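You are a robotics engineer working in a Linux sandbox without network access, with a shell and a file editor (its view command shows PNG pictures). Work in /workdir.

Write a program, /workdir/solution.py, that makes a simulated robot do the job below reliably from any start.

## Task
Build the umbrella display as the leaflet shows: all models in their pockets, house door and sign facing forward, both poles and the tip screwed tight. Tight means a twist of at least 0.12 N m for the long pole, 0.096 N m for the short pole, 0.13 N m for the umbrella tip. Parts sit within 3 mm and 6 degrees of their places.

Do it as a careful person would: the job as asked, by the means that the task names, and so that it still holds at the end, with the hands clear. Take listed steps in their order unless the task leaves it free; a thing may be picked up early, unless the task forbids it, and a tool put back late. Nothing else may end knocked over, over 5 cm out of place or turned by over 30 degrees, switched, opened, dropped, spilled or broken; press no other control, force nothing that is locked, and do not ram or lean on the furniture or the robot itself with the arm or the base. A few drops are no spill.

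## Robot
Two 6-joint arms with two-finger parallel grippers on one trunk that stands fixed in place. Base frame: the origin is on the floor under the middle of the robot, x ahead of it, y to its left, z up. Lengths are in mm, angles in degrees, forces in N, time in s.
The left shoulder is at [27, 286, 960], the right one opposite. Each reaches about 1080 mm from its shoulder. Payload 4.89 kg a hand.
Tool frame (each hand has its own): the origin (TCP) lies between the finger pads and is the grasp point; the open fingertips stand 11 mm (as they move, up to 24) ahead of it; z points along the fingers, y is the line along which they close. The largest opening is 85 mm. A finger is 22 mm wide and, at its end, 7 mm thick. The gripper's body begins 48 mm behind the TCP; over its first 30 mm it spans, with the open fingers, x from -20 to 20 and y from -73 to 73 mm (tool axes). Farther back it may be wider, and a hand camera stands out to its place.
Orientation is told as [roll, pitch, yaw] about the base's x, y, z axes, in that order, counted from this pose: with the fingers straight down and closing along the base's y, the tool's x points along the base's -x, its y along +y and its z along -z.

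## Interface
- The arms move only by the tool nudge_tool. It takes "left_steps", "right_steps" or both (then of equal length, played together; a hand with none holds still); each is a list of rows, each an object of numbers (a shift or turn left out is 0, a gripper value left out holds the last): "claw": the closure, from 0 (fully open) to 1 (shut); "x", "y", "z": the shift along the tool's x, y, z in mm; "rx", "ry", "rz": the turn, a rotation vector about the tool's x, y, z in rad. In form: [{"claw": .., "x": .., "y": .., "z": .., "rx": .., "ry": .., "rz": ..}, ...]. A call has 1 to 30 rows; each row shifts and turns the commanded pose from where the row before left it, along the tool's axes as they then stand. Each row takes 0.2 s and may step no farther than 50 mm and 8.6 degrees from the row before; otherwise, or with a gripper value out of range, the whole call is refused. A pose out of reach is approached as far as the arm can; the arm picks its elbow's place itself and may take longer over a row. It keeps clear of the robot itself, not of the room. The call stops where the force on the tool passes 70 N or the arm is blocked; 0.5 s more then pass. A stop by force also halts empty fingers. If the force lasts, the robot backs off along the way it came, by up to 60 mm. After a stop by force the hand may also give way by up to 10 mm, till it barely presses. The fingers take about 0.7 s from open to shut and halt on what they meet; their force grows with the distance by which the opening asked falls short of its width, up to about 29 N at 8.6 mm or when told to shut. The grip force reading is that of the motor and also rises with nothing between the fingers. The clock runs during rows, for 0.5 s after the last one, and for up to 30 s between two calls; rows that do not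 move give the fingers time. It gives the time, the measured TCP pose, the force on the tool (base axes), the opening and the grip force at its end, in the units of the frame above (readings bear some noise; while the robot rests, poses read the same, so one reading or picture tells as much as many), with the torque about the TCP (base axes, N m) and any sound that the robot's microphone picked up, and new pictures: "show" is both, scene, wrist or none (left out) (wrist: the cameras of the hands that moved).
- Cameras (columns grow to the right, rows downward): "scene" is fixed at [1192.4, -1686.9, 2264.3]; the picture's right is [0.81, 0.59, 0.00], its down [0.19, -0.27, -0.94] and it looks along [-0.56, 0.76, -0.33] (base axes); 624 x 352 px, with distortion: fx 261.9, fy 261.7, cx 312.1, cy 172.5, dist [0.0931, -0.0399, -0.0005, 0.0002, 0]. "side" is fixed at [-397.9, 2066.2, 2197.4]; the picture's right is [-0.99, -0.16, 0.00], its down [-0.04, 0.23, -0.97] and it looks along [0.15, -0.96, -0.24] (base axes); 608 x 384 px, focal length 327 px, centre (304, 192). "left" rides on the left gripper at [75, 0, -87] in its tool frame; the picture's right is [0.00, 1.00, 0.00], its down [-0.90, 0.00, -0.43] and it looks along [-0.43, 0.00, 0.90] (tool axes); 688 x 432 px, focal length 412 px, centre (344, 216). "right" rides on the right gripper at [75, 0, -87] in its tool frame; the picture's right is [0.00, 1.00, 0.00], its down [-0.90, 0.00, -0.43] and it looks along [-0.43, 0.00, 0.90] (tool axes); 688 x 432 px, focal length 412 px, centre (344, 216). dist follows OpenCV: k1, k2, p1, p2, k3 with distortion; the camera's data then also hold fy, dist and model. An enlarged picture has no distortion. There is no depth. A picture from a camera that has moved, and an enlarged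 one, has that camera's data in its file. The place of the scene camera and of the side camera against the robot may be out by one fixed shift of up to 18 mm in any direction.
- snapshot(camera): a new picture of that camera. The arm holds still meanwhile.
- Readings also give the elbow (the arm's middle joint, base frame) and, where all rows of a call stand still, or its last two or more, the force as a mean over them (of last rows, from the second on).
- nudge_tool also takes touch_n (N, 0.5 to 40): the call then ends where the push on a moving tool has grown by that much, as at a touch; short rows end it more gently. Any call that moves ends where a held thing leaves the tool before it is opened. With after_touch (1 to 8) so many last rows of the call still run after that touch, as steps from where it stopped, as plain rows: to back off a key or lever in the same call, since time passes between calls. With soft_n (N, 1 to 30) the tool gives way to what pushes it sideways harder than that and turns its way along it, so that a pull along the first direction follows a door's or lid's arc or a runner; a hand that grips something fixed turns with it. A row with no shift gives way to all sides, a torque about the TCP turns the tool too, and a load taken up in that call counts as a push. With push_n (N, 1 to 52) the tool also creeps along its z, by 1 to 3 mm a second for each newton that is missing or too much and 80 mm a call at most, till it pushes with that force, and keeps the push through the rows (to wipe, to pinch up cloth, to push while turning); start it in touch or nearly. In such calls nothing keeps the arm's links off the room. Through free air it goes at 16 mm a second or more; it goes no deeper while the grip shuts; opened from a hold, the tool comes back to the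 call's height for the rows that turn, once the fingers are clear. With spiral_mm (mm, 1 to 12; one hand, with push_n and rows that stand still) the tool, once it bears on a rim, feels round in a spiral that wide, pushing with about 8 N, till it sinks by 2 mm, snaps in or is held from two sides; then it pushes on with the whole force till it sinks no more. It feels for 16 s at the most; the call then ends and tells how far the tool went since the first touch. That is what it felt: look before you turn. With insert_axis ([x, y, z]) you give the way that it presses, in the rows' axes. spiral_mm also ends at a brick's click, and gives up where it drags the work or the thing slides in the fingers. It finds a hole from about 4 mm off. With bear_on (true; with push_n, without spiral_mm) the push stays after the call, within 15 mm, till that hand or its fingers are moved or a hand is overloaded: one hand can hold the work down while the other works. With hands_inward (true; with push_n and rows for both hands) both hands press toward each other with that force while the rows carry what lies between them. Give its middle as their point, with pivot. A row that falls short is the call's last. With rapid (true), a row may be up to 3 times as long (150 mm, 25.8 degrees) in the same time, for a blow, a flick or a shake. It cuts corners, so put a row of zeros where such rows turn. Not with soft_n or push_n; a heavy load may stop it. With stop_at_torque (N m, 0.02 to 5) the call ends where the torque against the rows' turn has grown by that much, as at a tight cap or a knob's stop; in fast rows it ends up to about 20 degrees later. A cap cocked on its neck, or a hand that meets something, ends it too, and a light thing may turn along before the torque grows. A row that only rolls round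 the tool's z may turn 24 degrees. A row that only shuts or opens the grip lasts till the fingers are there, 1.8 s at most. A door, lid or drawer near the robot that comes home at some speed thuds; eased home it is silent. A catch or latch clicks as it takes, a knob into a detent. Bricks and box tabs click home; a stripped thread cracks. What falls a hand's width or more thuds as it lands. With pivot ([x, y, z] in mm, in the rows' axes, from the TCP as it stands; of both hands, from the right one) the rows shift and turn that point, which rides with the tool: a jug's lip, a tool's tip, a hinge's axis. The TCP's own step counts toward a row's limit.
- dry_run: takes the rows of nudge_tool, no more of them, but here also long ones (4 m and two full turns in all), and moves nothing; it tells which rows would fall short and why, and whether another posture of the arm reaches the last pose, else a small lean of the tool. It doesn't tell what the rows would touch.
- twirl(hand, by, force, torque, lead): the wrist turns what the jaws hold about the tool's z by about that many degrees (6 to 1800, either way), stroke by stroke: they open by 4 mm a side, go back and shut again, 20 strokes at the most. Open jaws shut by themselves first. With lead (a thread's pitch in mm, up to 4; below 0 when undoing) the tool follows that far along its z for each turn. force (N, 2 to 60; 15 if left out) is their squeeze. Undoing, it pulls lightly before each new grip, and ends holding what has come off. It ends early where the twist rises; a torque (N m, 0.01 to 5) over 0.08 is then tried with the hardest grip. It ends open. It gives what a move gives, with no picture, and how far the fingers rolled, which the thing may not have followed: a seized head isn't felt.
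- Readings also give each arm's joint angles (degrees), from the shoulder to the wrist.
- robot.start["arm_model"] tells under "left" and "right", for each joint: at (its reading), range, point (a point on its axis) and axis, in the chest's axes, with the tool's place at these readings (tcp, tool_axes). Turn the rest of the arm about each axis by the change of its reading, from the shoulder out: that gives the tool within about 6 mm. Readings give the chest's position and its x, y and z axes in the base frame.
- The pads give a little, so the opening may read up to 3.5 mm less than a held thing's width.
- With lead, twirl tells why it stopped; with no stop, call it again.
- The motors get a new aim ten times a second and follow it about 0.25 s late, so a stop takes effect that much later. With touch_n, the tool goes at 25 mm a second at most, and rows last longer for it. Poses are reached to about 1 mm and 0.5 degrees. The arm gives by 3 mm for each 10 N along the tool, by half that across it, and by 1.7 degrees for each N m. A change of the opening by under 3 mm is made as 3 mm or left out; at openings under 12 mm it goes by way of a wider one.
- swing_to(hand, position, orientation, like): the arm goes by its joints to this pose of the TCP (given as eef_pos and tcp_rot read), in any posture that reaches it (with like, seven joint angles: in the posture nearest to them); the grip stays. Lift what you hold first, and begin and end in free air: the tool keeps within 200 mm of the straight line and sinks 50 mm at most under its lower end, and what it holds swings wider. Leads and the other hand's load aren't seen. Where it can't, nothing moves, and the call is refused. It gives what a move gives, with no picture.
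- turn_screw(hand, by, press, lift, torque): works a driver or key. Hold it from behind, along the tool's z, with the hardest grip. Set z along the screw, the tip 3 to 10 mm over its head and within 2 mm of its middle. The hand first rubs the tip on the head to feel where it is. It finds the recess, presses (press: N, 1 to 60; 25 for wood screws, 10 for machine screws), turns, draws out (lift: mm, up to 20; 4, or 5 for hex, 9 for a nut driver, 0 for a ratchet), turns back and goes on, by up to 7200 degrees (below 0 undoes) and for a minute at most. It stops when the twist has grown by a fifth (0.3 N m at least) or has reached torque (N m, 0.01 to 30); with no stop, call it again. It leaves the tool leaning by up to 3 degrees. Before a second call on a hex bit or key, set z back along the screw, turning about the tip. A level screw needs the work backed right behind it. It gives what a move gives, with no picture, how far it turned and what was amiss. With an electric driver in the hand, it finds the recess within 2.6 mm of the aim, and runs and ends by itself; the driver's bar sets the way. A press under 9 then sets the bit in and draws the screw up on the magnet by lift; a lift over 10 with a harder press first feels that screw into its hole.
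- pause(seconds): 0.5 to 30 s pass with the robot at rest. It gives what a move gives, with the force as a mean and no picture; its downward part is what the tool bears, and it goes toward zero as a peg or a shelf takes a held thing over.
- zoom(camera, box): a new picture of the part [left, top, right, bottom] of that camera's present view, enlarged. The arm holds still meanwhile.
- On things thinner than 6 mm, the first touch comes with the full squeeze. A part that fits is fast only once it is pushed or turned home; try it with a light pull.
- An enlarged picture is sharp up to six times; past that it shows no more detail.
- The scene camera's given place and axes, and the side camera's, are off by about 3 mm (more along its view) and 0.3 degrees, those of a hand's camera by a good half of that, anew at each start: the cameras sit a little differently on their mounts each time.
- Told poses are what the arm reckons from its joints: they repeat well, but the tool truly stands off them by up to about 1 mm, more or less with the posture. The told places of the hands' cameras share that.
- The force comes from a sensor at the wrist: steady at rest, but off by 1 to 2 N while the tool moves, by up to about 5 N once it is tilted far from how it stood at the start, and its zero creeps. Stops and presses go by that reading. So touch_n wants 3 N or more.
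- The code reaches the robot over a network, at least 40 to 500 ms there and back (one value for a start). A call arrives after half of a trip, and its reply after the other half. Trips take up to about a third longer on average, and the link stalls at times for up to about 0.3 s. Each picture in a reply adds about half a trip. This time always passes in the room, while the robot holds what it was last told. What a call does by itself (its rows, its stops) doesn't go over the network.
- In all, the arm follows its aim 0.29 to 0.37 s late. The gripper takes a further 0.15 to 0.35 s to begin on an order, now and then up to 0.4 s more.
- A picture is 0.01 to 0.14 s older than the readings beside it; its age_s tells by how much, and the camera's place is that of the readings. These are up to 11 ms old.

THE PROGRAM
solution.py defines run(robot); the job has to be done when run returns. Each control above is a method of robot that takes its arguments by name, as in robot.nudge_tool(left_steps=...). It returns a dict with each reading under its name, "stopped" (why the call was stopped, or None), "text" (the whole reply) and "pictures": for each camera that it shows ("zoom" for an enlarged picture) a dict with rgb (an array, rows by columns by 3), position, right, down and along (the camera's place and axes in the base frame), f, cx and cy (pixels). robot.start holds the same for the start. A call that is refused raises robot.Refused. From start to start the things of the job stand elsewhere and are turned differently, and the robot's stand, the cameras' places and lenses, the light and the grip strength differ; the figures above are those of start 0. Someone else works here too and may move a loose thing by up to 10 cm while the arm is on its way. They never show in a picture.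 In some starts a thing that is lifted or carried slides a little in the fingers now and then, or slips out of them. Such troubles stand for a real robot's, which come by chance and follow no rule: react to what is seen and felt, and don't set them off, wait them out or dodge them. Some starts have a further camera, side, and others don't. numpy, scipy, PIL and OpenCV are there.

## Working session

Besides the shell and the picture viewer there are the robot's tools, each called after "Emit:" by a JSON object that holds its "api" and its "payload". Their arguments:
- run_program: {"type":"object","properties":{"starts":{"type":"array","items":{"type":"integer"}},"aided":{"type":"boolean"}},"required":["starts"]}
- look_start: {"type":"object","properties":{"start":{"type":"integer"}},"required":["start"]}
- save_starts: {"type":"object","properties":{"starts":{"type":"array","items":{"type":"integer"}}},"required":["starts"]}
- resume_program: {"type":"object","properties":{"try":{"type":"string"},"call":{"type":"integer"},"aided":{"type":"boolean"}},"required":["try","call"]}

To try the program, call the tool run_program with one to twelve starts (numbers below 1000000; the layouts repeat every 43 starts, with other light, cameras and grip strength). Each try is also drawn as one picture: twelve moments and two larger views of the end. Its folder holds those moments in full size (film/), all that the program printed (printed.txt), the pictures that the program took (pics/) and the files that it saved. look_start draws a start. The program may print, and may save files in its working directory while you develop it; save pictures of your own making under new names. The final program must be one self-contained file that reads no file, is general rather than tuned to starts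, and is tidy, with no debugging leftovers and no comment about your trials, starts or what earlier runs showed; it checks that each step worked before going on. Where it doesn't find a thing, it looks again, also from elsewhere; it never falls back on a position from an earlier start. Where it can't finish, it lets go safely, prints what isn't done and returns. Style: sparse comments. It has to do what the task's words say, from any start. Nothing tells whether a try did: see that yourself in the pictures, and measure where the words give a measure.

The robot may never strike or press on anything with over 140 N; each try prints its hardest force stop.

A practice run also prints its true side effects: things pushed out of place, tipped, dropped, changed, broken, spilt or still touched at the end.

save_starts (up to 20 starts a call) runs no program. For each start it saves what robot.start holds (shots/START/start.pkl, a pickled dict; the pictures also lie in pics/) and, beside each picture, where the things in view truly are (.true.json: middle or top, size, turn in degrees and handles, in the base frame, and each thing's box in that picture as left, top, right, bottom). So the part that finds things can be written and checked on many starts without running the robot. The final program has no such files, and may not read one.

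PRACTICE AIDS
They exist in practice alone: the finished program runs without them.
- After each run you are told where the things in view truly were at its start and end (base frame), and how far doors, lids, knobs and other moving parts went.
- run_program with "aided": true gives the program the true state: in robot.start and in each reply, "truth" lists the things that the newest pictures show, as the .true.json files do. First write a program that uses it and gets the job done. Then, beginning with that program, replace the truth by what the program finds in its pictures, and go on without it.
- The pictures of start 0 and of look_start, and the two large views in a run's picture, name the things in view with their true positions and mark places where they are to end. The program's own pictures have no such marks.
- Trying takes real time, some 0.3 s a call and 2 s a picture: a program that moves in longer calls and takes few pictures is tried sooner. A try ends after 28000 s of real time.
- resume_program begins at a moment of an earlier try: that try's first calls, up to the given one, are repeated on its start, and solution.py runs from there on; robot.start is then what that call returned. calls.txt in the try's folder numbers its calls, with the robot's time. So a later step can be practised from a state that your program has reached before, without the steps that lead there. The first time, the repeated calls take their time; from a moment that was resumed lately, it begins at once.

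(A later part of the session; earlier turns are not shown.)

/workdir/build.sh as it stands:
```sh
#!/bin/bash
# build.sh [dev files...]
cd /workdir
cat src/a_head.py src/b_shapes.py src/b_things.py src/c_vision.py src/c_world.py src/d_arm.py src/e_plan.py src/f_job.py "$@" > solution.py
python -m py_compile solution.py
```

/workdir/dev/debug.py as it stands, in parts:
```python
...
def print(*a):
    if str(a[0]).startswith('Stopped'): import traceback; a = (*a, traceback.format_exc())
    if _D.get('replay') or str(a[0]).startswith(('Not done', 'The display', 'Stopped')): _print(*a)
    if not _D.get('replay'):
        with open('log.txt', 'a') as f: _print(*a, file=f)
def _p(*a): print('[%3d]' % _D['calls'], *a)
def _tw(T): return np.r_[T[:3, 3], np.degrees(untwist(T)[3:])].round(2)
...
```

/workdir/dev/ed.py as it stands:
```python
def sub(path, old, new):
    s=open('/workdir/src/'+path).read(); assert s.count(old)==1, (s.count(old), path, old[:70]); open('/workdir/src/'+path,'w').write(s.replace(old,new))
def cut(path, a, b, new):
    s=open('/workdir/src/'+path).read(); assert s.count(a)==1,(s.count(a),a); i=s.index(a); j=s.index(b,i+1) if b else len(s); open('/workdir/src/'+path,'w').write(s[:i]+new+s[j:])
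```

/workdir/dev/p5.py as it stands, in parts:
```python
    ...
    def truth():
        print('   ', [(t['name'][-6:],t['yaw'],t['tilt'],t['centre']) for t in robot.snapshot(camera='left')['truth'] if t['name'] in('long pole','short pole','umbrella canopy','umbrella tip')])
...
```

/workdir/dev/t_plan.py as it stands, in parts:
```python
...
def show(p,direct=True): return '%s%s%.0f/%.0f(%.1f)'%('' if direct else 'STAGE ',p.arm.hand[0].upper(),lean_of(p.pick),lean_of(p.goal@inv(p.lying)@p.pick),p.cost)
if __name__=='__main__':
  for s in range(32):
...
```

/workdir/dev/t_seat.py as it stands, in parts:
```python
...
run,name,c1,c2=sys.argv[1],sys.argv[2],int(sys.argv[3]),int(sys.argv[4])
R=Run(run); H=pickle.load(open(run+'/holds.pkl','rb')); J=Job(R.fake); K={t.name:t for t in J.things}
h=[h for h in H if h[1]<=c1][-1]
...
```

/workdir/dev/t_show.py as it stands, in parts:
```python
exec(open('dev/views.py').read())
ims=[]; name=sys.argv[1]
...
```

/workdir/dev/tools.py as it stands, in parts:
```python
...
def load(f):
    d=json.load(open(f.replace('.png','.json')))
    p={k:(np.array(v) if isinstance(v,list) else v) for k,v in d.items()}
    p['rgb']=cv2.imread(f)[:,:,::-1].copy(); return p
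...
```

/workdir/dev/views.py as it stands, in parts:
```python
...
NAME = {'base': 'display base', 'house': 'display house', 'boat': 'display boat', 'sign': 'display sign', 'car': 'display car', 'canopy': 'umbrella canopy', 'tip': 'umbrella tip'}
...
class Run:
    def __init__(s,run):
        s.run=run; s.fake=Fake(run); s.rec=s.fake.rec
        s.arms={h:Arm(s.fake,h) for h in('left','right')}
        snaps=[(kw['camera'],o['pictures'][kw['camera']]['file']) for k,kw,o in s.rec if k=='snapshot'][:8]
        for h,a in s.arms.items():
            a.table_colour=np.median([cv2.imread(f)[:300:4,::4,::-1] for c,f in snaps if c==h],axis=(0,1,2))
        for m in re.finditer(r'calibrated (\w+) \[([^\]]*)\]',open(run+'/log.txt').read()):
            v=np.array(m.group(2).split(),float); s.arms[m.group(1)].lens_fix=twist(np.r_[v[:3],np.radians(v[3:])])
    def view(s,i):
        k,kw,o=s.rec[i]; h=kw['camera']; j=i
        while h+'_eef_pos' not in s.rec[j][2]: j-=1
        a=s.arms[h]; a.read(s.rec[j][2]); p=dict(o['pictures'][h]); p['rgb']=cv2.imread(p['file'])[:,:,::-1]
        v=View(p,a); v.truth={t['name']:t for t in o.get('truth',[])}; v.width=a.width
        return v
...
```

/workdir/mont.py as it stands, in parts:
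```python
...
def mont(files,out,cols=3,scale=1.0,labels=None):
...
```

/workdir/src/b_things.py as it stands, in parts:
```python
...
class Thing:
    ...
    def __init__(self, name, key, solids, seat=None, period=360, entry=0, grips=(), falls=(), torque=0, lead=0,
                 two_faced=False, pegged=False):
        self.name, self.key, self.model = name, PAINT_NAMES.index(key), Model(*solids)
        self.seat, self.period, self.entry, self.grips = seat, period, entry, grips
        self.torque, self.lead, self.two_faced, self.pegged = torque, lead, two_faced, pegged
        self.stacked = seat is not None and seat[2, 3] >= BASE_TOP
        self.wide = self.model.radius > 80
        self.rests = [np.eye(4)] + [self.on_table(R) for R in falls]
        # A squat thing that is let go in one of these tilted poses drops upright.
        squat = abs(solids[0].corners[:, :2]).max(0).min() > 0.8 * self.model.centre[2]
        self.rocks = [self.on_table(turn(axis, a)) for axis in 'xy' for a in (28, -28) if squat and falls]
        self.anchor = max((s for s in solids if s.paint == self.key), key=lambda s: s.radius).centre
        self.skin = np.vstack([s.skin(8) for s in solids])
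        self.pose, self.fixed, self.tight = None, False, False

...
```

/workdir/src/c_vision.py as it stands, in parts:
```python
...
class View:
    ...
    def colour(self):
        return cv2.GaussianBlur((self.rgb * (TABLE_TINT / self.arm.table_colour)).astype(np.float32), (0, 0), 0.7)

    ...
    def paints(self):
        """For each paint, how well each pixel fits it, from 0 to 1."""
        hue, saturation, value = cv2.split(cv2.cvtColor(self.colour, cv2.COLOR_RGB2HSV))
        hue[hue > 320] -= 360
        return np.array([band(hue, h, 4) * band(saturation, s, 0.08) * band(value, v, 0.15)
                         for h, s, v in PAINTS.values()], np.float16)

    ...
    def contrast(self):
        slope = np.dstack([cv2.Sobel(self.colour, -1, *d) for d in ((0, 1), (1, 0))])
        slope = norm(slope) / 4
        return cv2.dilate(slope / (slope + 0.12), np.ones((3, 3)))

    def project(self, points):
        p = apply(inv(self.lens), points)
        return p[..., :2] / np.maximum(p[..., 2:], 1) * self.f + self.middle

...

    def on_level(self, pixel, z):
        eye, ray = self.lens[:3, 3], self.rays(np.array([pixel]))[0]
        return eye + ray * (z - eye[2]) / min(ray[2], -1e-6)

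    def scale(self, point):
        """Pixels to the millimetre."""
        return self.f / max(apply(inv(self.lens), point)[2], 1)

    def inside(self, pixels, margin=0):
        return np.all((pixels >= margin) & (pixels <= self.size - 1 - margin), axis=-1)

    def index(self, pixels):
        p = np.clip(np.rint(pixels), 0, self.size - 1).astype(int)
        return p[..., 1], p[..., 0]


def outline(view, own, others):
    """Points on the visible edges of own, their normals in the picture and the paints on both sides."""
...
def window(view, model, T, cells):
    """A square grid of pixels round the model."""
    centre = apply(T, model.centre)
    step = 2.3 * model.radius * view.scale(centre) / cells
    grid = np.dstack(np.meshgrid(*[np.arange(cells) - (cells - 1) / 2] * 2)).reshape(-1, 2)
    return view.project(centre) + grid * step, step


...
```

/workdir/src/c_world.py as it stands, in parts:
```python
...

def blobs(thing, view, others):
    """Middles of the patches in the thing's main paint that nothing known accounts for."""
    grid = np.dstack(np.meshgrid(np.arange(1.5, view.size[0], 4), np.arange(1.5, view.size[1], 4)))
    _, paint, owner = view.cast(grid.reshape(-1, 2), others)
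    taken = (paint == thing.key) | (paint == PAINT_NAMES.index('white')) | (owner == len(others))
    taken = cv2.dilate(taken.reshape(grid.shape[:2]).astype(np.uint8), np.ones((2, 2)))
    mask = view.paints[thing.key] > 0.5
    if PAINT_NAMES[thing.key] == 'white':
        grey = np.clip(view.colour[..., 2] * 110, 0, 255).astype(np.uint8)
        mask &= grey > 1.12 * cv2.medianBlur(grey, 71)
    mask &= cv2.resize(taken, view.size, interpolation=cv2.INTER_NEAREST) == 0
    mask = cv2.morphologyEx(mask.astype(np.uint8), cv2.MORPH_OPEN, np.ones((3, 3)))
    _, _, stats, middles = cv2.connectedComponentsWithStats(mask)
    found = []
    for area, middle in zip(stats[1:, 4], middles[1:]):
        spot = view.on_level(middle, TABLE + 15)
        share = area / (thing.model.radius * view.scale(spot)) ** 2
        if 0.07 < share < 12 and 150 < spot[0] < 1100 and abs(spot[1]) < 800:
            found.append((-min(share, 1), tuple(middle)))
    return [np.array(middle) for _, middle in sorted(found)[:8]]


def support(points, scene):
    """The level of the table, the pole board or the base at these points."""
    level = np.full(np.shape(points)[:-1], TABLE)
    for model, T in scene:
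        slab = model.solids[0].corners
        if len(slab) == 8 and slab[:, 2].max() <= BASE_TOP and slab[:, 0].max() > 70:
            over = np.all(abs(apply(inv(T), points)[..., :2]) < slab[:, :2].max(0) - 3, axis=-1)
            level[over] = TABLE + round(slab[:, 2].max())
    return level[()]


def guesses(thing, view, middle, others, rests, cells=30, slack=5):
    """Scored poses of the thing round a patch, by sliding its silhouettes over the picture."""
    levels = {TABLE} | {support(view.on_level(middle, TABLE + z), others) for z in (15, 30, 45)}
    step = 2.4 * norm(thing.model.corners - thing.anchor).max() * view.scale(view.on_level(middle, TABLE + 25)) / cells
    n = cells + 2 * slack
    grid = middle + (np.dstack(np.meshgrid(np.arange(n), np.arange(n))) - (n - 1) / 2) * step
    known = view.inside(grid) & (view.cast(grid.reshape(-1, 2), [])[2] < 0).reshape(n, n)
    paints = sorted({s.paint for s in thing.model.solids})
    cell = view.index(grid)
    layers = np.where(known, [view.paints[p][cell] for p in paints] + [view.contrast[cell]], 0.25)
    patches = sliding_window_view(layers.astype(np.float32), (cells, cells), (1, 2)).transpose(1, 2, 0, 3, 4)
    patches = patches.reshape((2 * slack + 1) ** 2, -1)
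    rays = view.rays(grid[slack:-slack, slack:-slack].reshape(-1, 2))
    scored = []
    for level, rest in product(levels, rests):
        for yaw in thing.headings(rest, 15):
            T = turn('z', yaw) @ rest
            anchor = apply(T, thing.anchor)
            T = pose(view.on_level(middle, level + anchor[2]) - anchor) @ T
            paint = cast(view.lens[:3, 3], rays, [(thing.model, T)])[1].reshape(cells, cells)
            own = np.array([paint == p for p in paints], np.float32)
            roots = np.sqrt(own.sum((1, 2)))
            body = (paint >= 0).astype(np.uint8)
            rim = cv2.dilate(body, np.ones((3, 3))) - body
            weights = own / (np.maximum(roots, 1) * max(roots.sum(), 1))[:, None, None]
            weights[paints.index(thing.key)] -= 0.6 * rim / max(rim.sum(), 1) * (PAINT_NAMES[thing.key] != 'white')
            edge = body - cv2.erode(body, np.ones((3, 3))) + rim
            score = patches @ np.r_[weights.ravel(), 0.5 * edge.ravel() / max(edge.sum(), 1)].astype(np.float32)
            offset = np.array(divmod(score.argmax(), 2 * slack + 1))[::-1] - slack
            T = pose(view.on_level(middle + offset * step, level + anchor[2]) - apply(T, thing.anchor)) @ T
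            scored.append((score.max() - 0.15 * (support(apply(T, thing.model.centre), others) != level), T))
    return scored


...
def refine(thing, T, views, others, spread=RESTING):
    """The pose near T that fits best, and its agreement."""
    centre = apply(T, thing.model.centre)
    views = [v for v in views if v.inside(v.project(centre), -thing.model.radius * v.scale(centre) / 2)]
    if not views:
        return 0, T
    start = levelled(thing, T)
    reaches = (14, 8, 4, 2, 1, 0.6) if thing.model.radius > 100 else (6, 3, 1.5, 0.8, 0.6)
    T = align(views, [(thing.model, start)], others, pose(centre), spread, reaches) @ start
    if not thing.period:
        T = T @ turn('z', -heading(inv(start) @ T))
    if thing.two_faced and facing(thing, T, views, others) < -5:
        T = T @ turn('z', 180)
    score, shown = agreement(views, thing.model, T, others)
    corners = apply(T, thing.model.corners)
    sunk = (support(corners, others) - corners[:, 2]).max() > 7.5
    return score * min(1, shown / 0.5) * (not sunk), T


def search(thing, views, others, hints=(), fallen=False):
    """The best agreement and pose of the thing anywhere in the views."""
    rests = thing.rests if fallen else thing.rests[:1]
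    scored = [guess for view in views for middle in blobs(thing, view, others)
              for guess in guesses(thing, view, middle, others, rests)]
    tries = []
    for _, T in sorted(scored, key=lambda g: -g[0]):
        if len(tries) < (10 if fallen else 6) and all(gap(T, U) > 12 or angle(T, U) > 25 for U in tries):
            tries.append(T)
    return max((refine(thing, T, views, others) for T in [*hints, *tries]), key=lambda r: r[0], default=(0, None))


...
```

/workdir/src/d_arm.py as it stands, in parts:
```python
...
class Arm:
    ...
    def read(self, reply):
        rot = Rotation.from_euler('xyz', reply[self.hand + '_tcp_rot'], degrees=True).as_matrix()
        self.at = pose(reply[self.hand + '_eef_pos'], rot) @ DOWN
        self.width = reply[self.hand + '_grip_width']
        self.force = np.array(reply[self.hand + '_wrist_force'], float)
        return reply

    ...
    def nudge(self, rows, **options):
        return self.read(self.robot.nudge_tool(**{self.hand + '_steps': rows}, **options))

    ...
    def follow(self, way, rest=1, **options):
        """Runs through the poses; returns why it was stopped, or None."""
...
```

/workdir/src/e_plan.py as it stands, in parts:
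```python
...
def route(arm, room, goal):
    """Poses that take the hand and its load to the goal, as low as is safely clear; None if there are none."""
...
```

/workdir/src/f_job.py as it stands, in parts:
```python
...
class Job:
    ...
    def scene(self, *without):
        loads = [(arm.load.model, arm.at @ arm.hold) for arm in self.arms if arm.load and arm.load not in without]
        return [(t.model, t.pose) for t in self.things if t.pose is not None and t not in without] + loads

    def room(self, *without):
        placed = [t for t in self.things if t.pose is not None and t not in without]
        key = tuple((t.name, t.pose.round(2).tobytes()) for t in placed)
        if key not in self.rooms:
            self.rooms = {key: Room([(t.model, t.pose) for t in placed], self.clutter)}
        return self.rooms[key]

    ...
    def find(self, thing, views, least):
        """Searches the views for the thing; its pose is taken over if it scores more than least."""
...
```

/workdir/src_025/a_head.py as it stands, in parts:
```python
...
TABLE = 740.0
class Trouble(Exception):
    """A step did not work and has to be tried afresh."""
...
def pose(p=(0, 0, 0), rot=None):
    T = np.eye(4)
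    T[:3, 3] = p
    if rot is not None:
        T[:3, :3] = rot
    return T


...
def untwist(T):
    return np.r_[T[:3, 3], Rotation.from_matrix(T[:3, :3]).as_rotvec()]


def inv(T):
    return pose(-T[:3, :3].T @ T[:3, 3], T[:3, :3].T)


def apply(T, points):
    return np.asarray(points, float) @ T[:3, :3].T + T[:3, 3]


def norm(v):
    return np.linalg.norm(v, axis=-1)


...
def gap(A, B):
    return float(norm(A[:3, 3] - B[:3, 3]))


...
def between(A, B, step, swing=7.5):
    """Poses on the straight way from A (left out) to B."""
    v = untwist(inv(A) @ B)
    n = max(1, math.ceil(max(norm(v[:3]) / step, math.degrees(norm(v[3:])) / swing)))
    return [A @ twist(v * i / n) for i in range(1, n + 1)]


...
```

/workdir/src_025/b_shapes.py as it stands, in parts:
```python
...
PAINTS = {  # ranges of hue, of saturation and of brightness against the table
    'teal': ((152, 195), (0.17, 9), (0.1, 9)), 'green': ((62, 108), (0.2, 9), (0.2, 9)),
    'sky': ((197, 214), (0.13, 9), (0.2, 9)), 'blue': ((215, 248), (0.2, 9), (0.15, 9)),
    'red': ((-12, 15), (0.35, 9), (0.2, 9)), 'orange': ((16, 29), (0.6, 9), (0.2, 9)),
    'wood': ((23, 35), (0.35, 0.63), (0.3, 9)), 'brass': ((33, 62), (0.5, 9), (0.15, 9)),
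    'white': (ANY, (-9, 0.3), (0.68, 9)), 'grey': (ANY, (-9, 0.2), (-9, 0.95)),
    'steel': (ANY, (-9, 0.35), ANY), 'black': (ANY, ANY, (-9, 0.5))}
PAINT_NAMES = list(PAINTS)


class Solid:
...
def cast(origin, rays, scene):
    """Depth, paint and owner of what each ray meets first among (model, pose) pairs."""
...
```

View /workdir/pics/m.png

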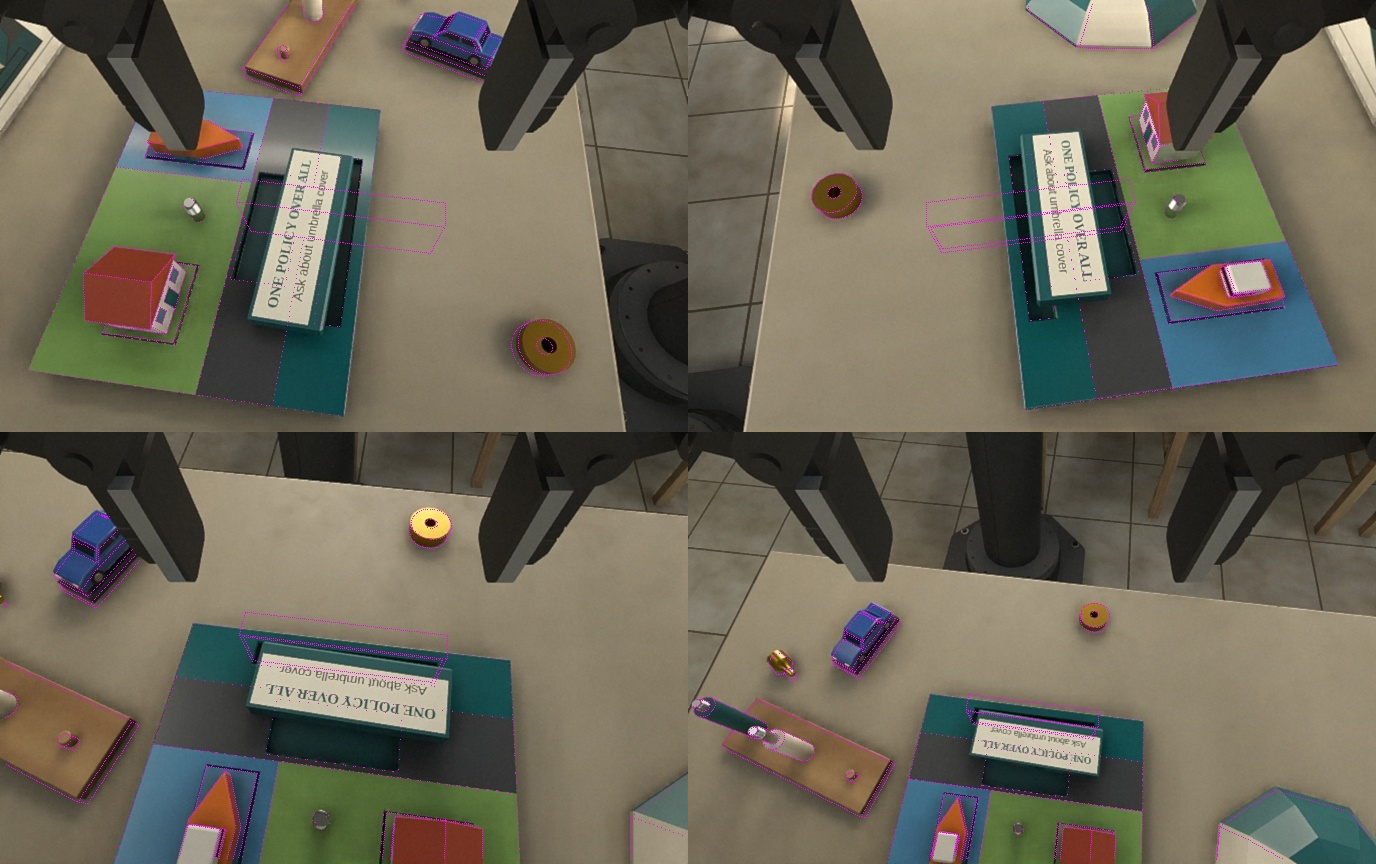

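```bash
cd /workdir && grep -h 'left the tool; the' runs/02[1-6]_*/log.txt | grep '^[a-z]' | cut -d: -f1 | sort | uniq -c; grep -l 'left the tool' runs/02[1-6]_*/log.txt | wc -l; ls -d runs/02[1-6]_* | wc -l; grep -H 'stopped: .*left the tool' runs/02[1-6]_*/log.txt | sed -e 's/runs.//; s/.log.txt//; s/stopped: stopped in//; s/the held thing.*measured one//; s/  */ /g' | cut -c1-80; cat dev/replay.py; cat dev/t_fall.py
```

```text
      3 boat
      2 canopy
      6 car
      4 foot ring
      2 house
      3 long pole
      3 sign
      4 tip
13
56
021_start1:[ 83] row 13 (left hand): [811.3, 101.5, 828.7] [0.0, 0.5, 0.0]
021_start1:[426] row 5 (left hand): [586.0, 53.3, 895.4] [0.8, -0.7, -1.0]
021_start5:[ 77] row 5 (left hand): [706.1, -59.6, 827.6] [0.1, 0.4, 0.1]
021_start5:[357] row 4 (left hand): [643.9, 25.5, 893.5] [0.0, 0.6, 0.6]
022_start10:[ 45] row 28 (left hand): [750.7, 60.3, 829.4] [0.0, 0.1, 0.0]
022_start10:[130] row 4 (left hand): [576.2, 18.8, 805.0] [-0.3, 0.4, 0.0]
022_start10:[381] row 4 (left hand): [508.2, -136.1, 797.0] [-0.8, 0.8, -0.2]
022_start12:[175] row 9 (left hand): [730.3, 265.7, 854.0] [-0.4, 0.4, -0.2]
022_start12:[244] row 11 (right hand): [400.1, 619.3, 1098.4] [-0.2, 0.6, 0.0]
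022_start12:[270] row 7 (left hand): [649.9, -71.1, 884.4] [-1.0, -0.2, 1.4]
022_start18:[124] row 4 (left hand): [600.2, 131.1, 810.6] [-0.1, -0.4, 0.0]
022_start18:[174] row 6 (left hand): [722.6, -167.0, 857.3] [-0.2, -1.1, -0.1]
022_start5:[103] row 5 (left hand): [677.0, 341.7, 810.5] [0.2, 0.4, -0.4]
023_start25:[ 91] row 8 (left hand): [740.7, -35.9, 825.2] [-0.1, -0.2, -0.3]
023_start25:[364] row 8 (left hand): [836.7, 355.4, 1009.3] [-0.5, -0.4, 0.4]
023_start27:[178] row 11 (left hand): [723.0, 96.3, 848.3] [0.1, 1.1, -0.1]
023_start27:[197] row 8 (left hand): [740.4, 55.7, 846.1] [0.1, 0.9, 0.0]
025_start48:[636] row 24 (left hand): [583.8, 48.0, 877.0] [1.4, -0.3, -1.0]
026_start54:[126] row 10 (left hand): [700.0, 153.1, 822.7] [-0.9, 0.1, -0.1]
026_start54:[279] row 7 (left hand): [596.0, 94.1, 801.2] [0.3, 0.4, -0.2]
026_start54:[657] row 4 (left hand): [603.3, 0.3, 805.6] [-0.2, 0.1, -0.1]
026_start54:[678] row 11 (left hand): [765.2, 164.2, 839.5] [-0.2, 0.5, 0.7]
026_start56:[160] row 5 (left hand): [765.0, 57.2, 855.8] [0.3, -0.2, 0.4]
026_start59:[ 62] row 18 (left hand): [783.1, 259.2, 850.2] [0.3, 0.0, -0.4]
026_start59:[344] row 9 (left hand): [812.9, 424.5, 1012.4] [-0.1, 0.5, 1.2]
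026_start59:[398] row 5 (left hand): [914.7, 324.7, 903.6] [-0.3, -0.5, -0.4]
026_start63:[143] row 5 (left hand): [620.4, 199.8, 806.1] [0.0, -0.3, 0.0]
# exec after setting RUN; gives Fake robot; play(RUN, upto) runs the current source against the recorded replies
import pickle,glob,sys,time,os
sys.path.insert(0,'/workdir')
from mont import mont
for _f in ('src/a_head.py','src/b_shapes.py','src/b_things.py','src/c_vision.py','src/c_world.py','src/d_arm.py','src/e_plan.py','src/f_job.py'): exec(compile(open('/workdir/'+_f).read(),_f,'exec'))
np.set_printoptions(precision=2,suppress=True,linewidth=200)
class Done(BaseException): pass
def records(run):
    out=[]
    with open(run+'/replies.pkl','rb') as f:
        while True:
            try: out.append(pickle.load(f))
            except EOFError: break
    pics=[p for p in sorted(glob.glob(run+'/pics/*.png'),key=lambda p:int(os.path.basename(p).split('_')[0])) if not os.path.basename(p).startswith('000')]
    for k,kw,o in out[1:]:
        for c,p in o['pictures'].items(): p['file']=pics.pop(0)
    return out
class Fake:
    class Refused(Exception): pass
    def __init__(s,run,upto=10**9):
        s.rec=records(run); s.start=s.rec[0][2]; s.i=0; s.upto=upto
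    def __getattr__(s,k):
        def f(**kw):
            s.i+=1
            if s.i>=len(s.rec) or s.i>s.upto: raise Done()
            k2,kw2,o=s.rec[s.i]
            if k2!=k: print('DIVERGED at',s.i,k,k2); raise Done()
            for c,p in o['pictures'].items(): p['rgb']=cv2.imread(p['file'])[:,:,::-1]
            return o
        return f
def draw(view,own,others,reach=1.0,k=1):
    im=cv2.resize(view.rgb[:,:,::-1].copy(),None,fx=k,fy=k,interpolation=cv2.INTER_CUBIC)
    p,n,t,w,d=trace(view,own,others,reach); u=view.project(p); q=u+n*(t-(u*n).sum(1))[:,None]
    for a,b,ww,dd in zip(u,q,w,d):
        cv2.circle(im,tuple(np.rint((a+.5)*k-.5).astype(int)),1 if k>1 else 0,(0,255,255) if dd else (255,255,0),-1)
        if ww>.12: cv2.line(im,tuple(np.rint((a+.5)*k-.5).astype(int)),tuple(np.rint((b+.5)*k-.5).astype(int)),(255,0,255),1)
    return np.ascontiguousarray(im[::-1,::-1])
exec(open('dev/t_plan.py').read().split("if __name__")[0])
import sys
names=sys.argv[2:]; N=int(sys.argv[1]); rng=np.random.default_rng(1)
def sample(J,p,k):
    room=J.room(p); free=np.zeros(MAP_SIZE,np.uint8); cv2.fillConvexPoly(free,J.table_top,1)
    a,b=p.pose[:2,3],(J.base.pose@p.seat)[:2,3]
    while True:
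        rest=p.rests[rng.integers(len(p.rests))]; yaw=rng.uniform(0,360); xy=a+(b-a)*rng.uniform(0,1)+rng.normal(0,40,2)
        def at(xy):
            m=apply(rest,p.model.centre); z=support(np.r_[xy,0],J.scene(p))
            return shift(*xy,z)@turn('z',yaw)@shift(-m[0],-m[1])@rest
        def ok(T):
            P=apply(T,p.skin); c=(P[:,:2]-MAP_ORIGIN).astype(int)
            return free[tuple(c.T)].mean()>.5 and (P[:,2]>room.heights[1][tuple(c.T)]-0.3).all()
        if not ok(at(xy)): continue
        if k%2:
            d=rng.normal(size=2); d/=norm(d); z=at(xy)[2,3]
            for i in range(60):
                if not ok(at(xy+d)) or at(xy+d)[2,3]!=z: break
                xy=xy+d
        return at(xy)
res={}
for k in range(N):
    s=k%32; J=mkjob(s)
    if not J or any(p.pose is None for p in J.parts): continue
    for p in J.parts:
        if not names or p.name in names:
            p.pose=T0=sample(J,p,k); line=''; t0=time.time(); good=False
            for step in range(8):
                pl,direct=J.choose(p)
                if pl is None:
                    try: _,_,mv=plan_drag(J.arms,J.room(p),p)
                    except Trouble: line+='NONE'; break
                    d=mv[:3,3].copy()
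                    if not p.period and abs(p.pose[2,2])<.5: z=p.pose[:3,2]; d=z*(d@z)+0.4*(d-z*(d@z)); d[2]=0
                    p.pose=pose(d)@p.pose; line+='DRAG '; continue
                line+=show(pl,direct)+' '
                if direct: good=True; break
                p.pose=pl.goal
                if 0.8<p.pose[2,2]<0.95: p.pose=shift(*p.pose[:2,3],TABLE)@turn("z",heading(p.pose))
            res.setdefault(p.name,[]).append((good,step))
            if not good or "DRAG" in line: print(k,p.name,'GOOD' if good else 'BAD',apply(inv(J.base.pose)@T0,p.model.centre).round(),'up',T0[2,:3].round(1),'z',T0[:3,2].round(1),line,'%.0fs'%(time.time()-t0),flush=True)
        p.pose=J.base.pose@p.seat
for n,r in res.items(): r=np.array(r); print(n,len(r),'ok',r[:,0].sum(),'steps',np.bincount(r[:,1]))
```

```bash
cd /workdir && python - <<'E'
exec(open('/workdir/dev/ed.py').read())
cut('c_world.py', "def blobs(thing, view, others):", "def support(points", '''def patches(thing, view, others):
    """Masks of what nothing known accounts for: the thing's main paint, and any of its paints over other things."""
    grid = np.dstack(np.meshgrid(np.arange(1.5, view.size[0], 4), np.arange(1.5, view.size[1], 4)))
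    _, paint, owner = (a.reshape(grid.shape[:2]) for a in view.cast(grid.reshape(-1, 2), others))
    cell = view.index(grid)
    unsure = (paint == WHITE) | (owner == len(others))
    its_own = view.paints[thing.paints].max(0)[cell] > 0.5
    covered = its_own & (paint >= 0) & ~unsure & (view.paints[(paint, *cell)] < 0.3)
    covered = cv2.morphologyEx(covered.astype(np.uint8), cv2.MORPH_OPEN, np.ones((3, 3)))
    taken = cv2.dilate((unsure | (paint == thing.key)).astype(np.uint8), np.ones((2, 2)))
    covered, taken = (cv2.resize(m, view.size, interpolation=cv2.INTER_NEAREST) > 0 for m in (covered, taken))
    keyed = (view.paints[thing.key] > 0.5) & ~taken
    if thing.key == WHITE:
        grey = np.clip(view.colour[..., 2] * 110, 0, 255).astype(np.uint8)
        keyed &= grey > 1.12 * cv2.medianBlur(grey, 71)
    return keyed, keyed | covered


def blobs(thing, view, masks):
    """Middles of the patches in the masks that are about as large as the thing."""
    found = {}
    for mask in masks:
        mask = cv2.morphologyEx(mask.astype(np.uint8), cv2.MORPH_OPEN, np.ones((3, 3)))
        _, _, stats, middles = cv2.connectedComponentsWithStats(mask)
        for area, middle in zip(stats[1:, 4], middles[1:]):
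            spot = view.on_level(middle, TABLE + 15)
            share = area / (thing.model.radius * view.scale(spot)) ** 2
            if 0.07 < share < 12 and 150 < spot[0] < 1100 and abs(spot[1]) < 800:
                found[tuple(middle)] = min(share, 1)
    return [np.array(middle) for middle in sorted(found, key=found.get, reverse=True)[:8 * len(masks)]]


''')
sub('c_world.py', '''    rests = thing.rests if fallen else thing.rests[:1]
    scored = [guess for view in views for middle in blobs(thing, view, others)
''', '''    rests = thing.rests if fallen else thing.rests[:1]
    scored = [guess for view in views for middle in blobs(thing, view, patches(thing, view, others)[:1 + fallen])
''')
sub('c_world.py', '''    paints = sorted({s.paint for s in thing.model.solids})
    cell = view.index(grid)
''', '''    paints, cell = thing.paints, view.index(grid)
''')
sub('c_world.py', "(PAINT_NAMES[thing.key] != 'white')", "(thing.key != WHITE)")
s=open('src/c_world.py').read()
s=s.replace("    patches = sliding_window_view","    windows = sliding_window_view").replace("    patches = patches.reshape","    windows = windows.reshape").replace("score = patches @","score = windows @")
open('src/c_world.py','w').write(s)
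sub('b_shapes.py', "PAINT_NAMES = list(PAINTS)\n", "PAINT_NAMES = list(PAINTS)\nWHITE = PAINT_NAMES.index('white')\n")
sub('b_things.py', "        self.stacked = seat is", "        self.paints = sorted({s.paint for s in solids})\n        self.stacked = seat is")
E
cat > dev/t_lost.py <<'E'
# t_lost.py run part calls... : search for the part in these views, with the scene as truth/holds give it
exec(open('dev/views.py').read())
def scene_at(R, call):
    J = Job(R.fake); holds = pickle.load(open(R.run + '/holds.pkl', 'rb'))
    later = [h for h in holds if h[1] >= call] or holds[-1:]
    for n, T in later[0][5]:
        next(t for t in J.things if t.name == n).pose = T
    return J
if __name__ == '__main__':
    R = Run('runs/' + sys.argv[1]); name = sys.argv[2]
    for c in map(int, sys.argv[3:]):
        if R.rec[c][0] != 'snapshot': continue
        J = scene_at(R, c); p = next(t for t in J.parts if t.name == name); v = R.view(c); x = v.truth.get(NAME.get(name, name))
        if not x: continue
        p.pose = None; t0 = time.time(); s = J.find(p, [v], 0)
        print(c, v.arm.hand, '%.2f' % s, None if p.pose is None else (apply(p.pose, p.model.centre) - x['centre']).round(1), None if p.pose is None else p.pose[2, :3].round(2), '%.1fs' % (time.time() - t0))
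E
python dev/t_lost.py 026_start54 sign 130 132 135 137 139 $(seq 140 180)
```

```text
130 left 0.76 [ 0.9 -0.6 -0.3] [ 0. -1. -0.] 1.3s
132 left 0.32 [-15.   -8.2  48.3] [-1.    0.   -0.01] 1.3s
135 left 0.42 [-9.  11.9 13.5] [ 0. -0.  1.] 1.1s
137 left 0.45 [ 6.7  4.2 48.4] [-1.   -0.03 -0.  ] 1.0s
139 left 0.42 [-21.7  -7.1   0.2] [-0.  1. -0.] 1.1s
141 left 0.79 [ 1.  -2.   0.2] [ 0. -1. -0.] 1.0s
143 right 0.83 [-33.  -57.1   0.3] [ 0.    1.   -0.01] 1.0s
145 left 0.80 [ 0.8 -1.4  0.2] [ 0. -1.  0.] 1.0s
147 right 0.47 [-25.3  26.2  -0.1] [-0.  1. -0.] 1.0s
149 left 0.63 [ 0.6 -1.3  0.3] [ 0. -1. -0.] 1.0s
151 right 0.75 [2.7 0.6 0.4] [ 0.02 -1.   -0.05] 1.0s
153 left 0.32 [20.5 19.9 48.2] [-1.  0.  0.] 0.9s
155 right 0.26 [ 24.4 -50.   48.3] [ 1.  0. -0.] 0.9s
157 left 0.00 None None 0.1s
159 right 0.28 [-16.5  -6.8  12.5] [-0.  0. -1.] 0.9s
161 left 0.00 None None 0.1s
163 right 0.69 [ 1.8  2.3 -0.1] [ 0. -1. -0.] 1.1s
165 left 0.00 None None 0.1s
167 right 0.65 [ 1.2  1.8 -0.1] [ 0.   -1.   -0.01] 1.0s
169 left 0.35 [-15.6   5.4  13.5] [-0.  0.  1.] 1.2s
171 right 0.00 None None 0.0s
173 left 0.63 [ 0.5 -2.1  0.3] [ 0.01 -1.   -0.  ] 0.9s
175 right 0.00 None None 0.1s
177 left 0.70 [ 0.3 -2.1  0.2] [ 0. -1. -0.] 0.9s
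179 right 0.00 None None 0.0s
```

```bash
cd /workdir && cat > dev/t_mask.py <<'E'
exec(open('dev/t_lost.py').read().split("if __name__")[0])
R = Run('runs/' + sys.argv[1]); name = sys.argv[2]; ims=[]
for c in map(int, sys.argv[3:]):
    J = scene_at(R, c); p = next(t for t in J.parts if t.name == name); v = R.view(c); x = v.truth.get(NAME.get(name, name))
    p.pose=None; others=J.scene(p); k,u=patches(p,v,others); im=v.rgb[:,:,::-1].copy()
    im[u&~k]=im[u&~k]//2+np.uint8([0,0,127]); im[k]=im[k]//2+np.uint8([0,127,127])
    for m in blobs(p,v,(k,u)): cv2.circle(im,tuple(m.astype(int)),4,(255,0,0),-1)
    s=J.find(p,[v],0)
    if p.pose is not None: im[v.index(v.project(outline(v,[(p.model,p.pose)],others)[0]))]=(255,0,255)
    ims.append(np.ascontiguousarray(im[::-1,::-1]))
mont(ims,'pics/m.png',2,1,sys.argv[3:])
E
python dev/t_mask.py 026_start54 sign 132 135 139 143
```

```text
(no output)
```

View /workdir/pics/m.png

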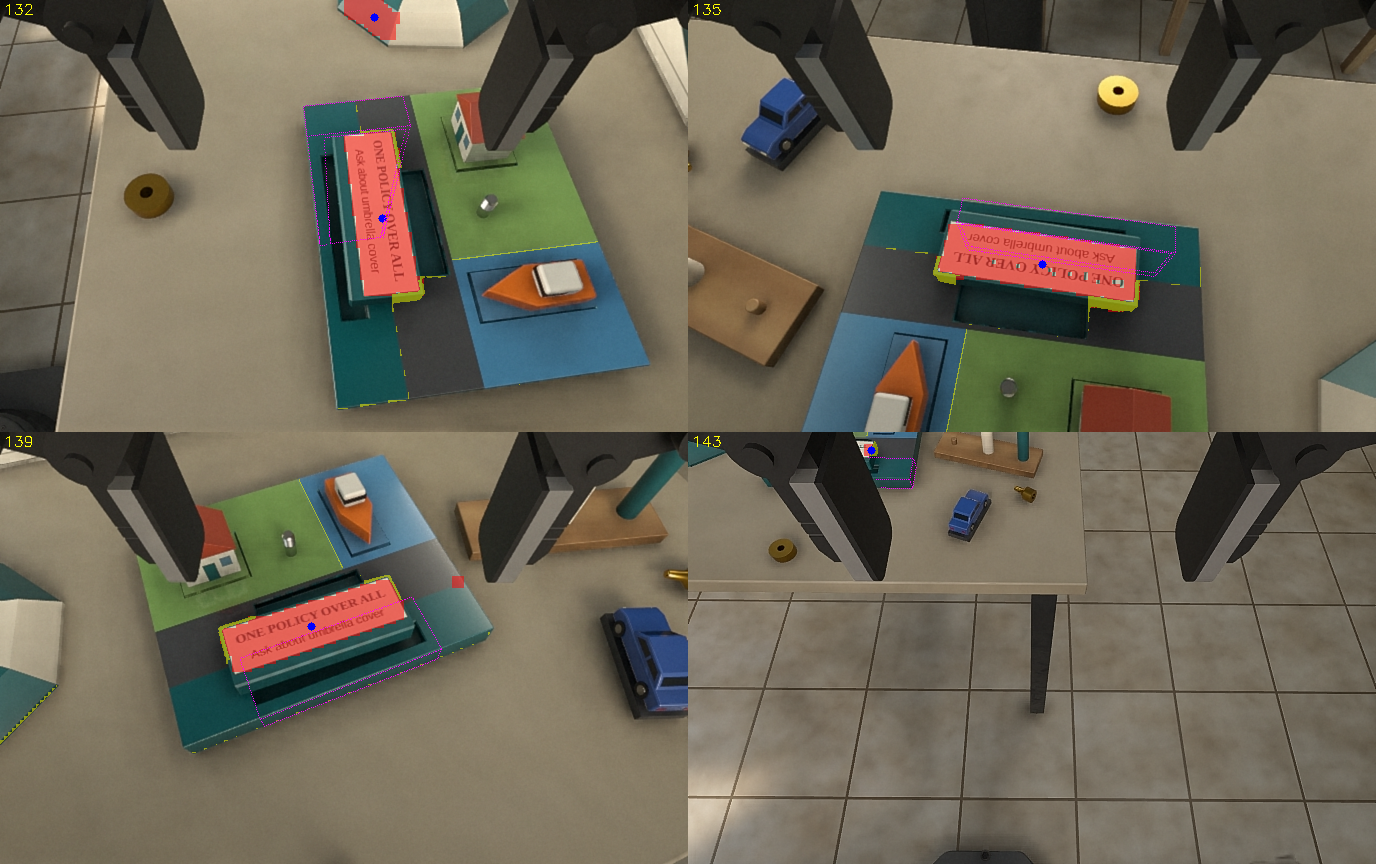

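```bash
cd /workdir && python - <<'E'
exec(open('/workdir/dev/ed.py').read())
sub('c_vision.py', '''    def on_level(self, pixel, z):''', '''    def unexplained(self, pixels, scene):
        """How ill the paints of the scene fit these pixels, from 0 to 1."""
        paint = self.cast(pixels, scene)[1]
        return 1 - self.paints[(paint, *self.index(pixels))].astype(float) * ((paint >= 0) & (paint != WHITE))

    def on_level(self, pixel, z):''')
open('src/c_vision.py','a').write('''

def novelty(views, model, T, others):
    """The share of the model's pixels that fit its paints but not those of the things behind it."""
    fresh = [np.zeros(1)]
    for view in views:
        pixels, _ = window(view, model, T, 40)
        pixels = pixels[view.inside(pixels)]
        _, paint, owner = view.cast(pixels, [(model, T)] + others)
        pixels, paint = pixels[owner == 0], paint[owner == 0]
        fresh.append(view.paints[(paint, *view.index(pixels))] * view.unexplained(pixels, others))
    return np.concatenate(fresh).mean()
''')
sub('c_world.py', '''    layers = np.where(known, [view.paints[p][cell] for p in paints] + [view.contrast[cell]], 0.25)
''', '''    fresh = 0.4 + 0.6 * view.unexplained(grid.reshape(-1, 2), others).reshape(n, n)
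    layers = np.where(known, [view.paints[p][cell] * fresh for p in paints] + [view.contrast[cell]], 0.25)
''')
sub('c_world.py', '''    return score * min(1, shown / 0.5) * (not sunk), T
''', '''    return score * min(1, shown / 0.5) * min(1, 0.3 + 3.5 * novelty(views, thing.model, T, others)) * (not sunk), T
''')
E
python dev/t_lost.py 026_start54 sign 130 132 135 137 139 $(seq 140 180); ls dev; grep -n replay dev/*.py | head
```

```text
130 left 0.76 [ 0.9 -0.6 -0.3] [ 0. -1. -0.] 1.0s
132 left 0.82 [ 0.4  0.1 -0.2] [-0.01 -1.   -0.  ] 1.1s
135 left 0.96 [ 0.3 -0.5  0.3] [ 0. -1.  0.] 0.9s
137 left 0.54 [ 4.5 -1.   0.1] [-0. -1. -0.] 0.9s
139 left 0.77 [ 0.7 -0.2  0.2] [ 0.   -1.   -0.01] 1.0s
141 left 0.80 [ 1.3 -2.2  0. ] [ 0. -1. -0.] 0.9s
143 right 0.14 [-32.9 -66.3   0.2] [-0.    1.    0.01] 0.9s
145 left 0.80 [ 0.8 -1.4  0.2] [ 0. -1.  0.] 1.0s
147 right 0.25 [ 4.2 48.3  0.1] [-0. -1. -0.] 1.0s
149 left 0.63 [ 0.6 -1.3  0.3] [ 0. -1. -0.] 0.9s
151 right 0.77 [2.3 0.1 1.2] [ 0.02 -1.   -0.06] 0.9s
153 left 0.64 [ 4.5 -1.3  0.1] [-0. -1.  0.] 0.8s
155 right 0.72 [  5.3 -38.   48.3] [ 1.   -0.   -0.02] 0.8s
157 left 0.00 None None 0.1s
159 right 0.65 [ 1.8  2.5 -0.1] [ 0. -1.  0.] 0.9s
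161 left 0.00 None None 0.1s
163 right 0.69 [ 1.8  2.3 -0.1] [ 0. -1. -0.] 1.0s
165 left 0.00 None None 0.1s
167 right 0.85 [ 0.5  1.2 -0.3] [ 0.04 -1.   -0.04] 1.0s
169 left 0.66 [-0.3 -1.6  0.3] [ 0. -1. -0.] 1.1s
171 right 0.00 None None 0.0s
173 left 0.63 [ 0.5 -2.1  0.2] [ 0.01 -1.   -0.  ] 0.9s
175 right 0.00 None None 0.0s
177 left 0.66 [ 0.8 -2.1  0.1] [ 0. -1. -0.] 0.9s
179 right 0.00 None None 0.0s
calls.py
collect.py
colours.pkl
core.py
crop.py
debug.py
dims.json
dims.py
ed.py
lib.py
models0.py
p1.py
p2.py
p3.py
p4.py
p5.py
replay.py
stats.py
t_aim.py
t_axis.py
t_cal.py
t_close.py
t_drag.py
t_fall.py
t_h.py
t_h2.py
t_h3.py
t_lost.py
t_low.py
t_mask.py
t_paint.py
t_peck.py
t_plan.py
t_seat.py
t_show.py
t_slips.py
t_survey.py
t_sv.py
tools.py
views.py
x_drag.py
dev/calls.py:1:exec(open('/workdir/dev/replay.py').read())
dev/debug.py:11:    if _D.get('replay') or str(a[0]).startswith(('Not done', 'The display', 'Stopped')): _print(*a)
dev/debug.py:12:    if not _D.get('replay'):
dev/debug.py:21:    if _D.get('replay'): return
dev/debug.py:64:    if not _D.get('replay'): _pickle.dump(_D['holds'], open('holds.pkl', 'wb'))
dev/t_aim.py:1:exec(open('dev/replay.py').read())
dev/t_cal.py:1:exec(open('dev/replay.py').read())
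dev/t_drag.py:1:exec(open('dev/replay.py').read())
dev/views.py:1:exec(open('/workdir/dev/replay.py').read())
```

```bash
cd /workdir && cat > dev/x_drop.py <<'E'


# practice only: let go of each part once on its way, to exercise the recovery
_drops = {}
_travel = Job.travel
def _drop_travel(self, arm, goal):
    part = arm.load
    if not part or part.name in _drops or part.name not in _DROP or gap(arm.at, goal) < 60:
        return _travel(self, arm, goal)
    way = route(arm, self.room(), goal)
    if way is None:
        return _travel(self, arm, goal)
    poses = []
    for T in way:
        poses += between(poses[-1] if poses else arm.aim, T, 48, 8.4)
    rng = np.random.default_rng(int(abs(arm.at[:3, 3]).sum() * 100))
    near = [i for i, T in enumerate(poses) if norm((T @ arm.hold)[:2, 3] - self.base.pose[:2, 3]) < 100 and i > 0]
    if not near:
        return _travel(self, arm, goal)
    _drops[part.name] = 1
    k = int(rng.choice(near))
    if k > 4:
        arm.follow(poses[:k - 3])
    rows = []
    for i in range(k - 3 if k > 4 else 0, min(k + 2, len(poses))):
        row = dict(zip(('x', 'y', 'z', 'rx', 'ry', 'rz'), map(float, untwist(inv(arm.aim) @ poses[i]))))
        if i >= k - 1:
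            row['claw'] = float(np.clip(1 - (arm.grip_width + 12) / 85, 0, 1))
        rows.append(row); arm.aim = poses[i]
    arm.nudge(rows + [{}] * 2)
    _p('  DROP', part.name, 'at', _tw(inv(self.base.pose) @ arm.at @ arm.hold)[:3])
    arm.grip_width = arm.width + 20
    raise Trouble('dropped on purpose')
Job.travel = _drop_travel
_DROP = ('house', 'boat', 'sign', 'car', 'foot ring', 'long pole', 'short pole', 'canopy', 'tip')
E
./build.sh dev/debug.py dev/x_drop.py
```

```text
(no output)
```

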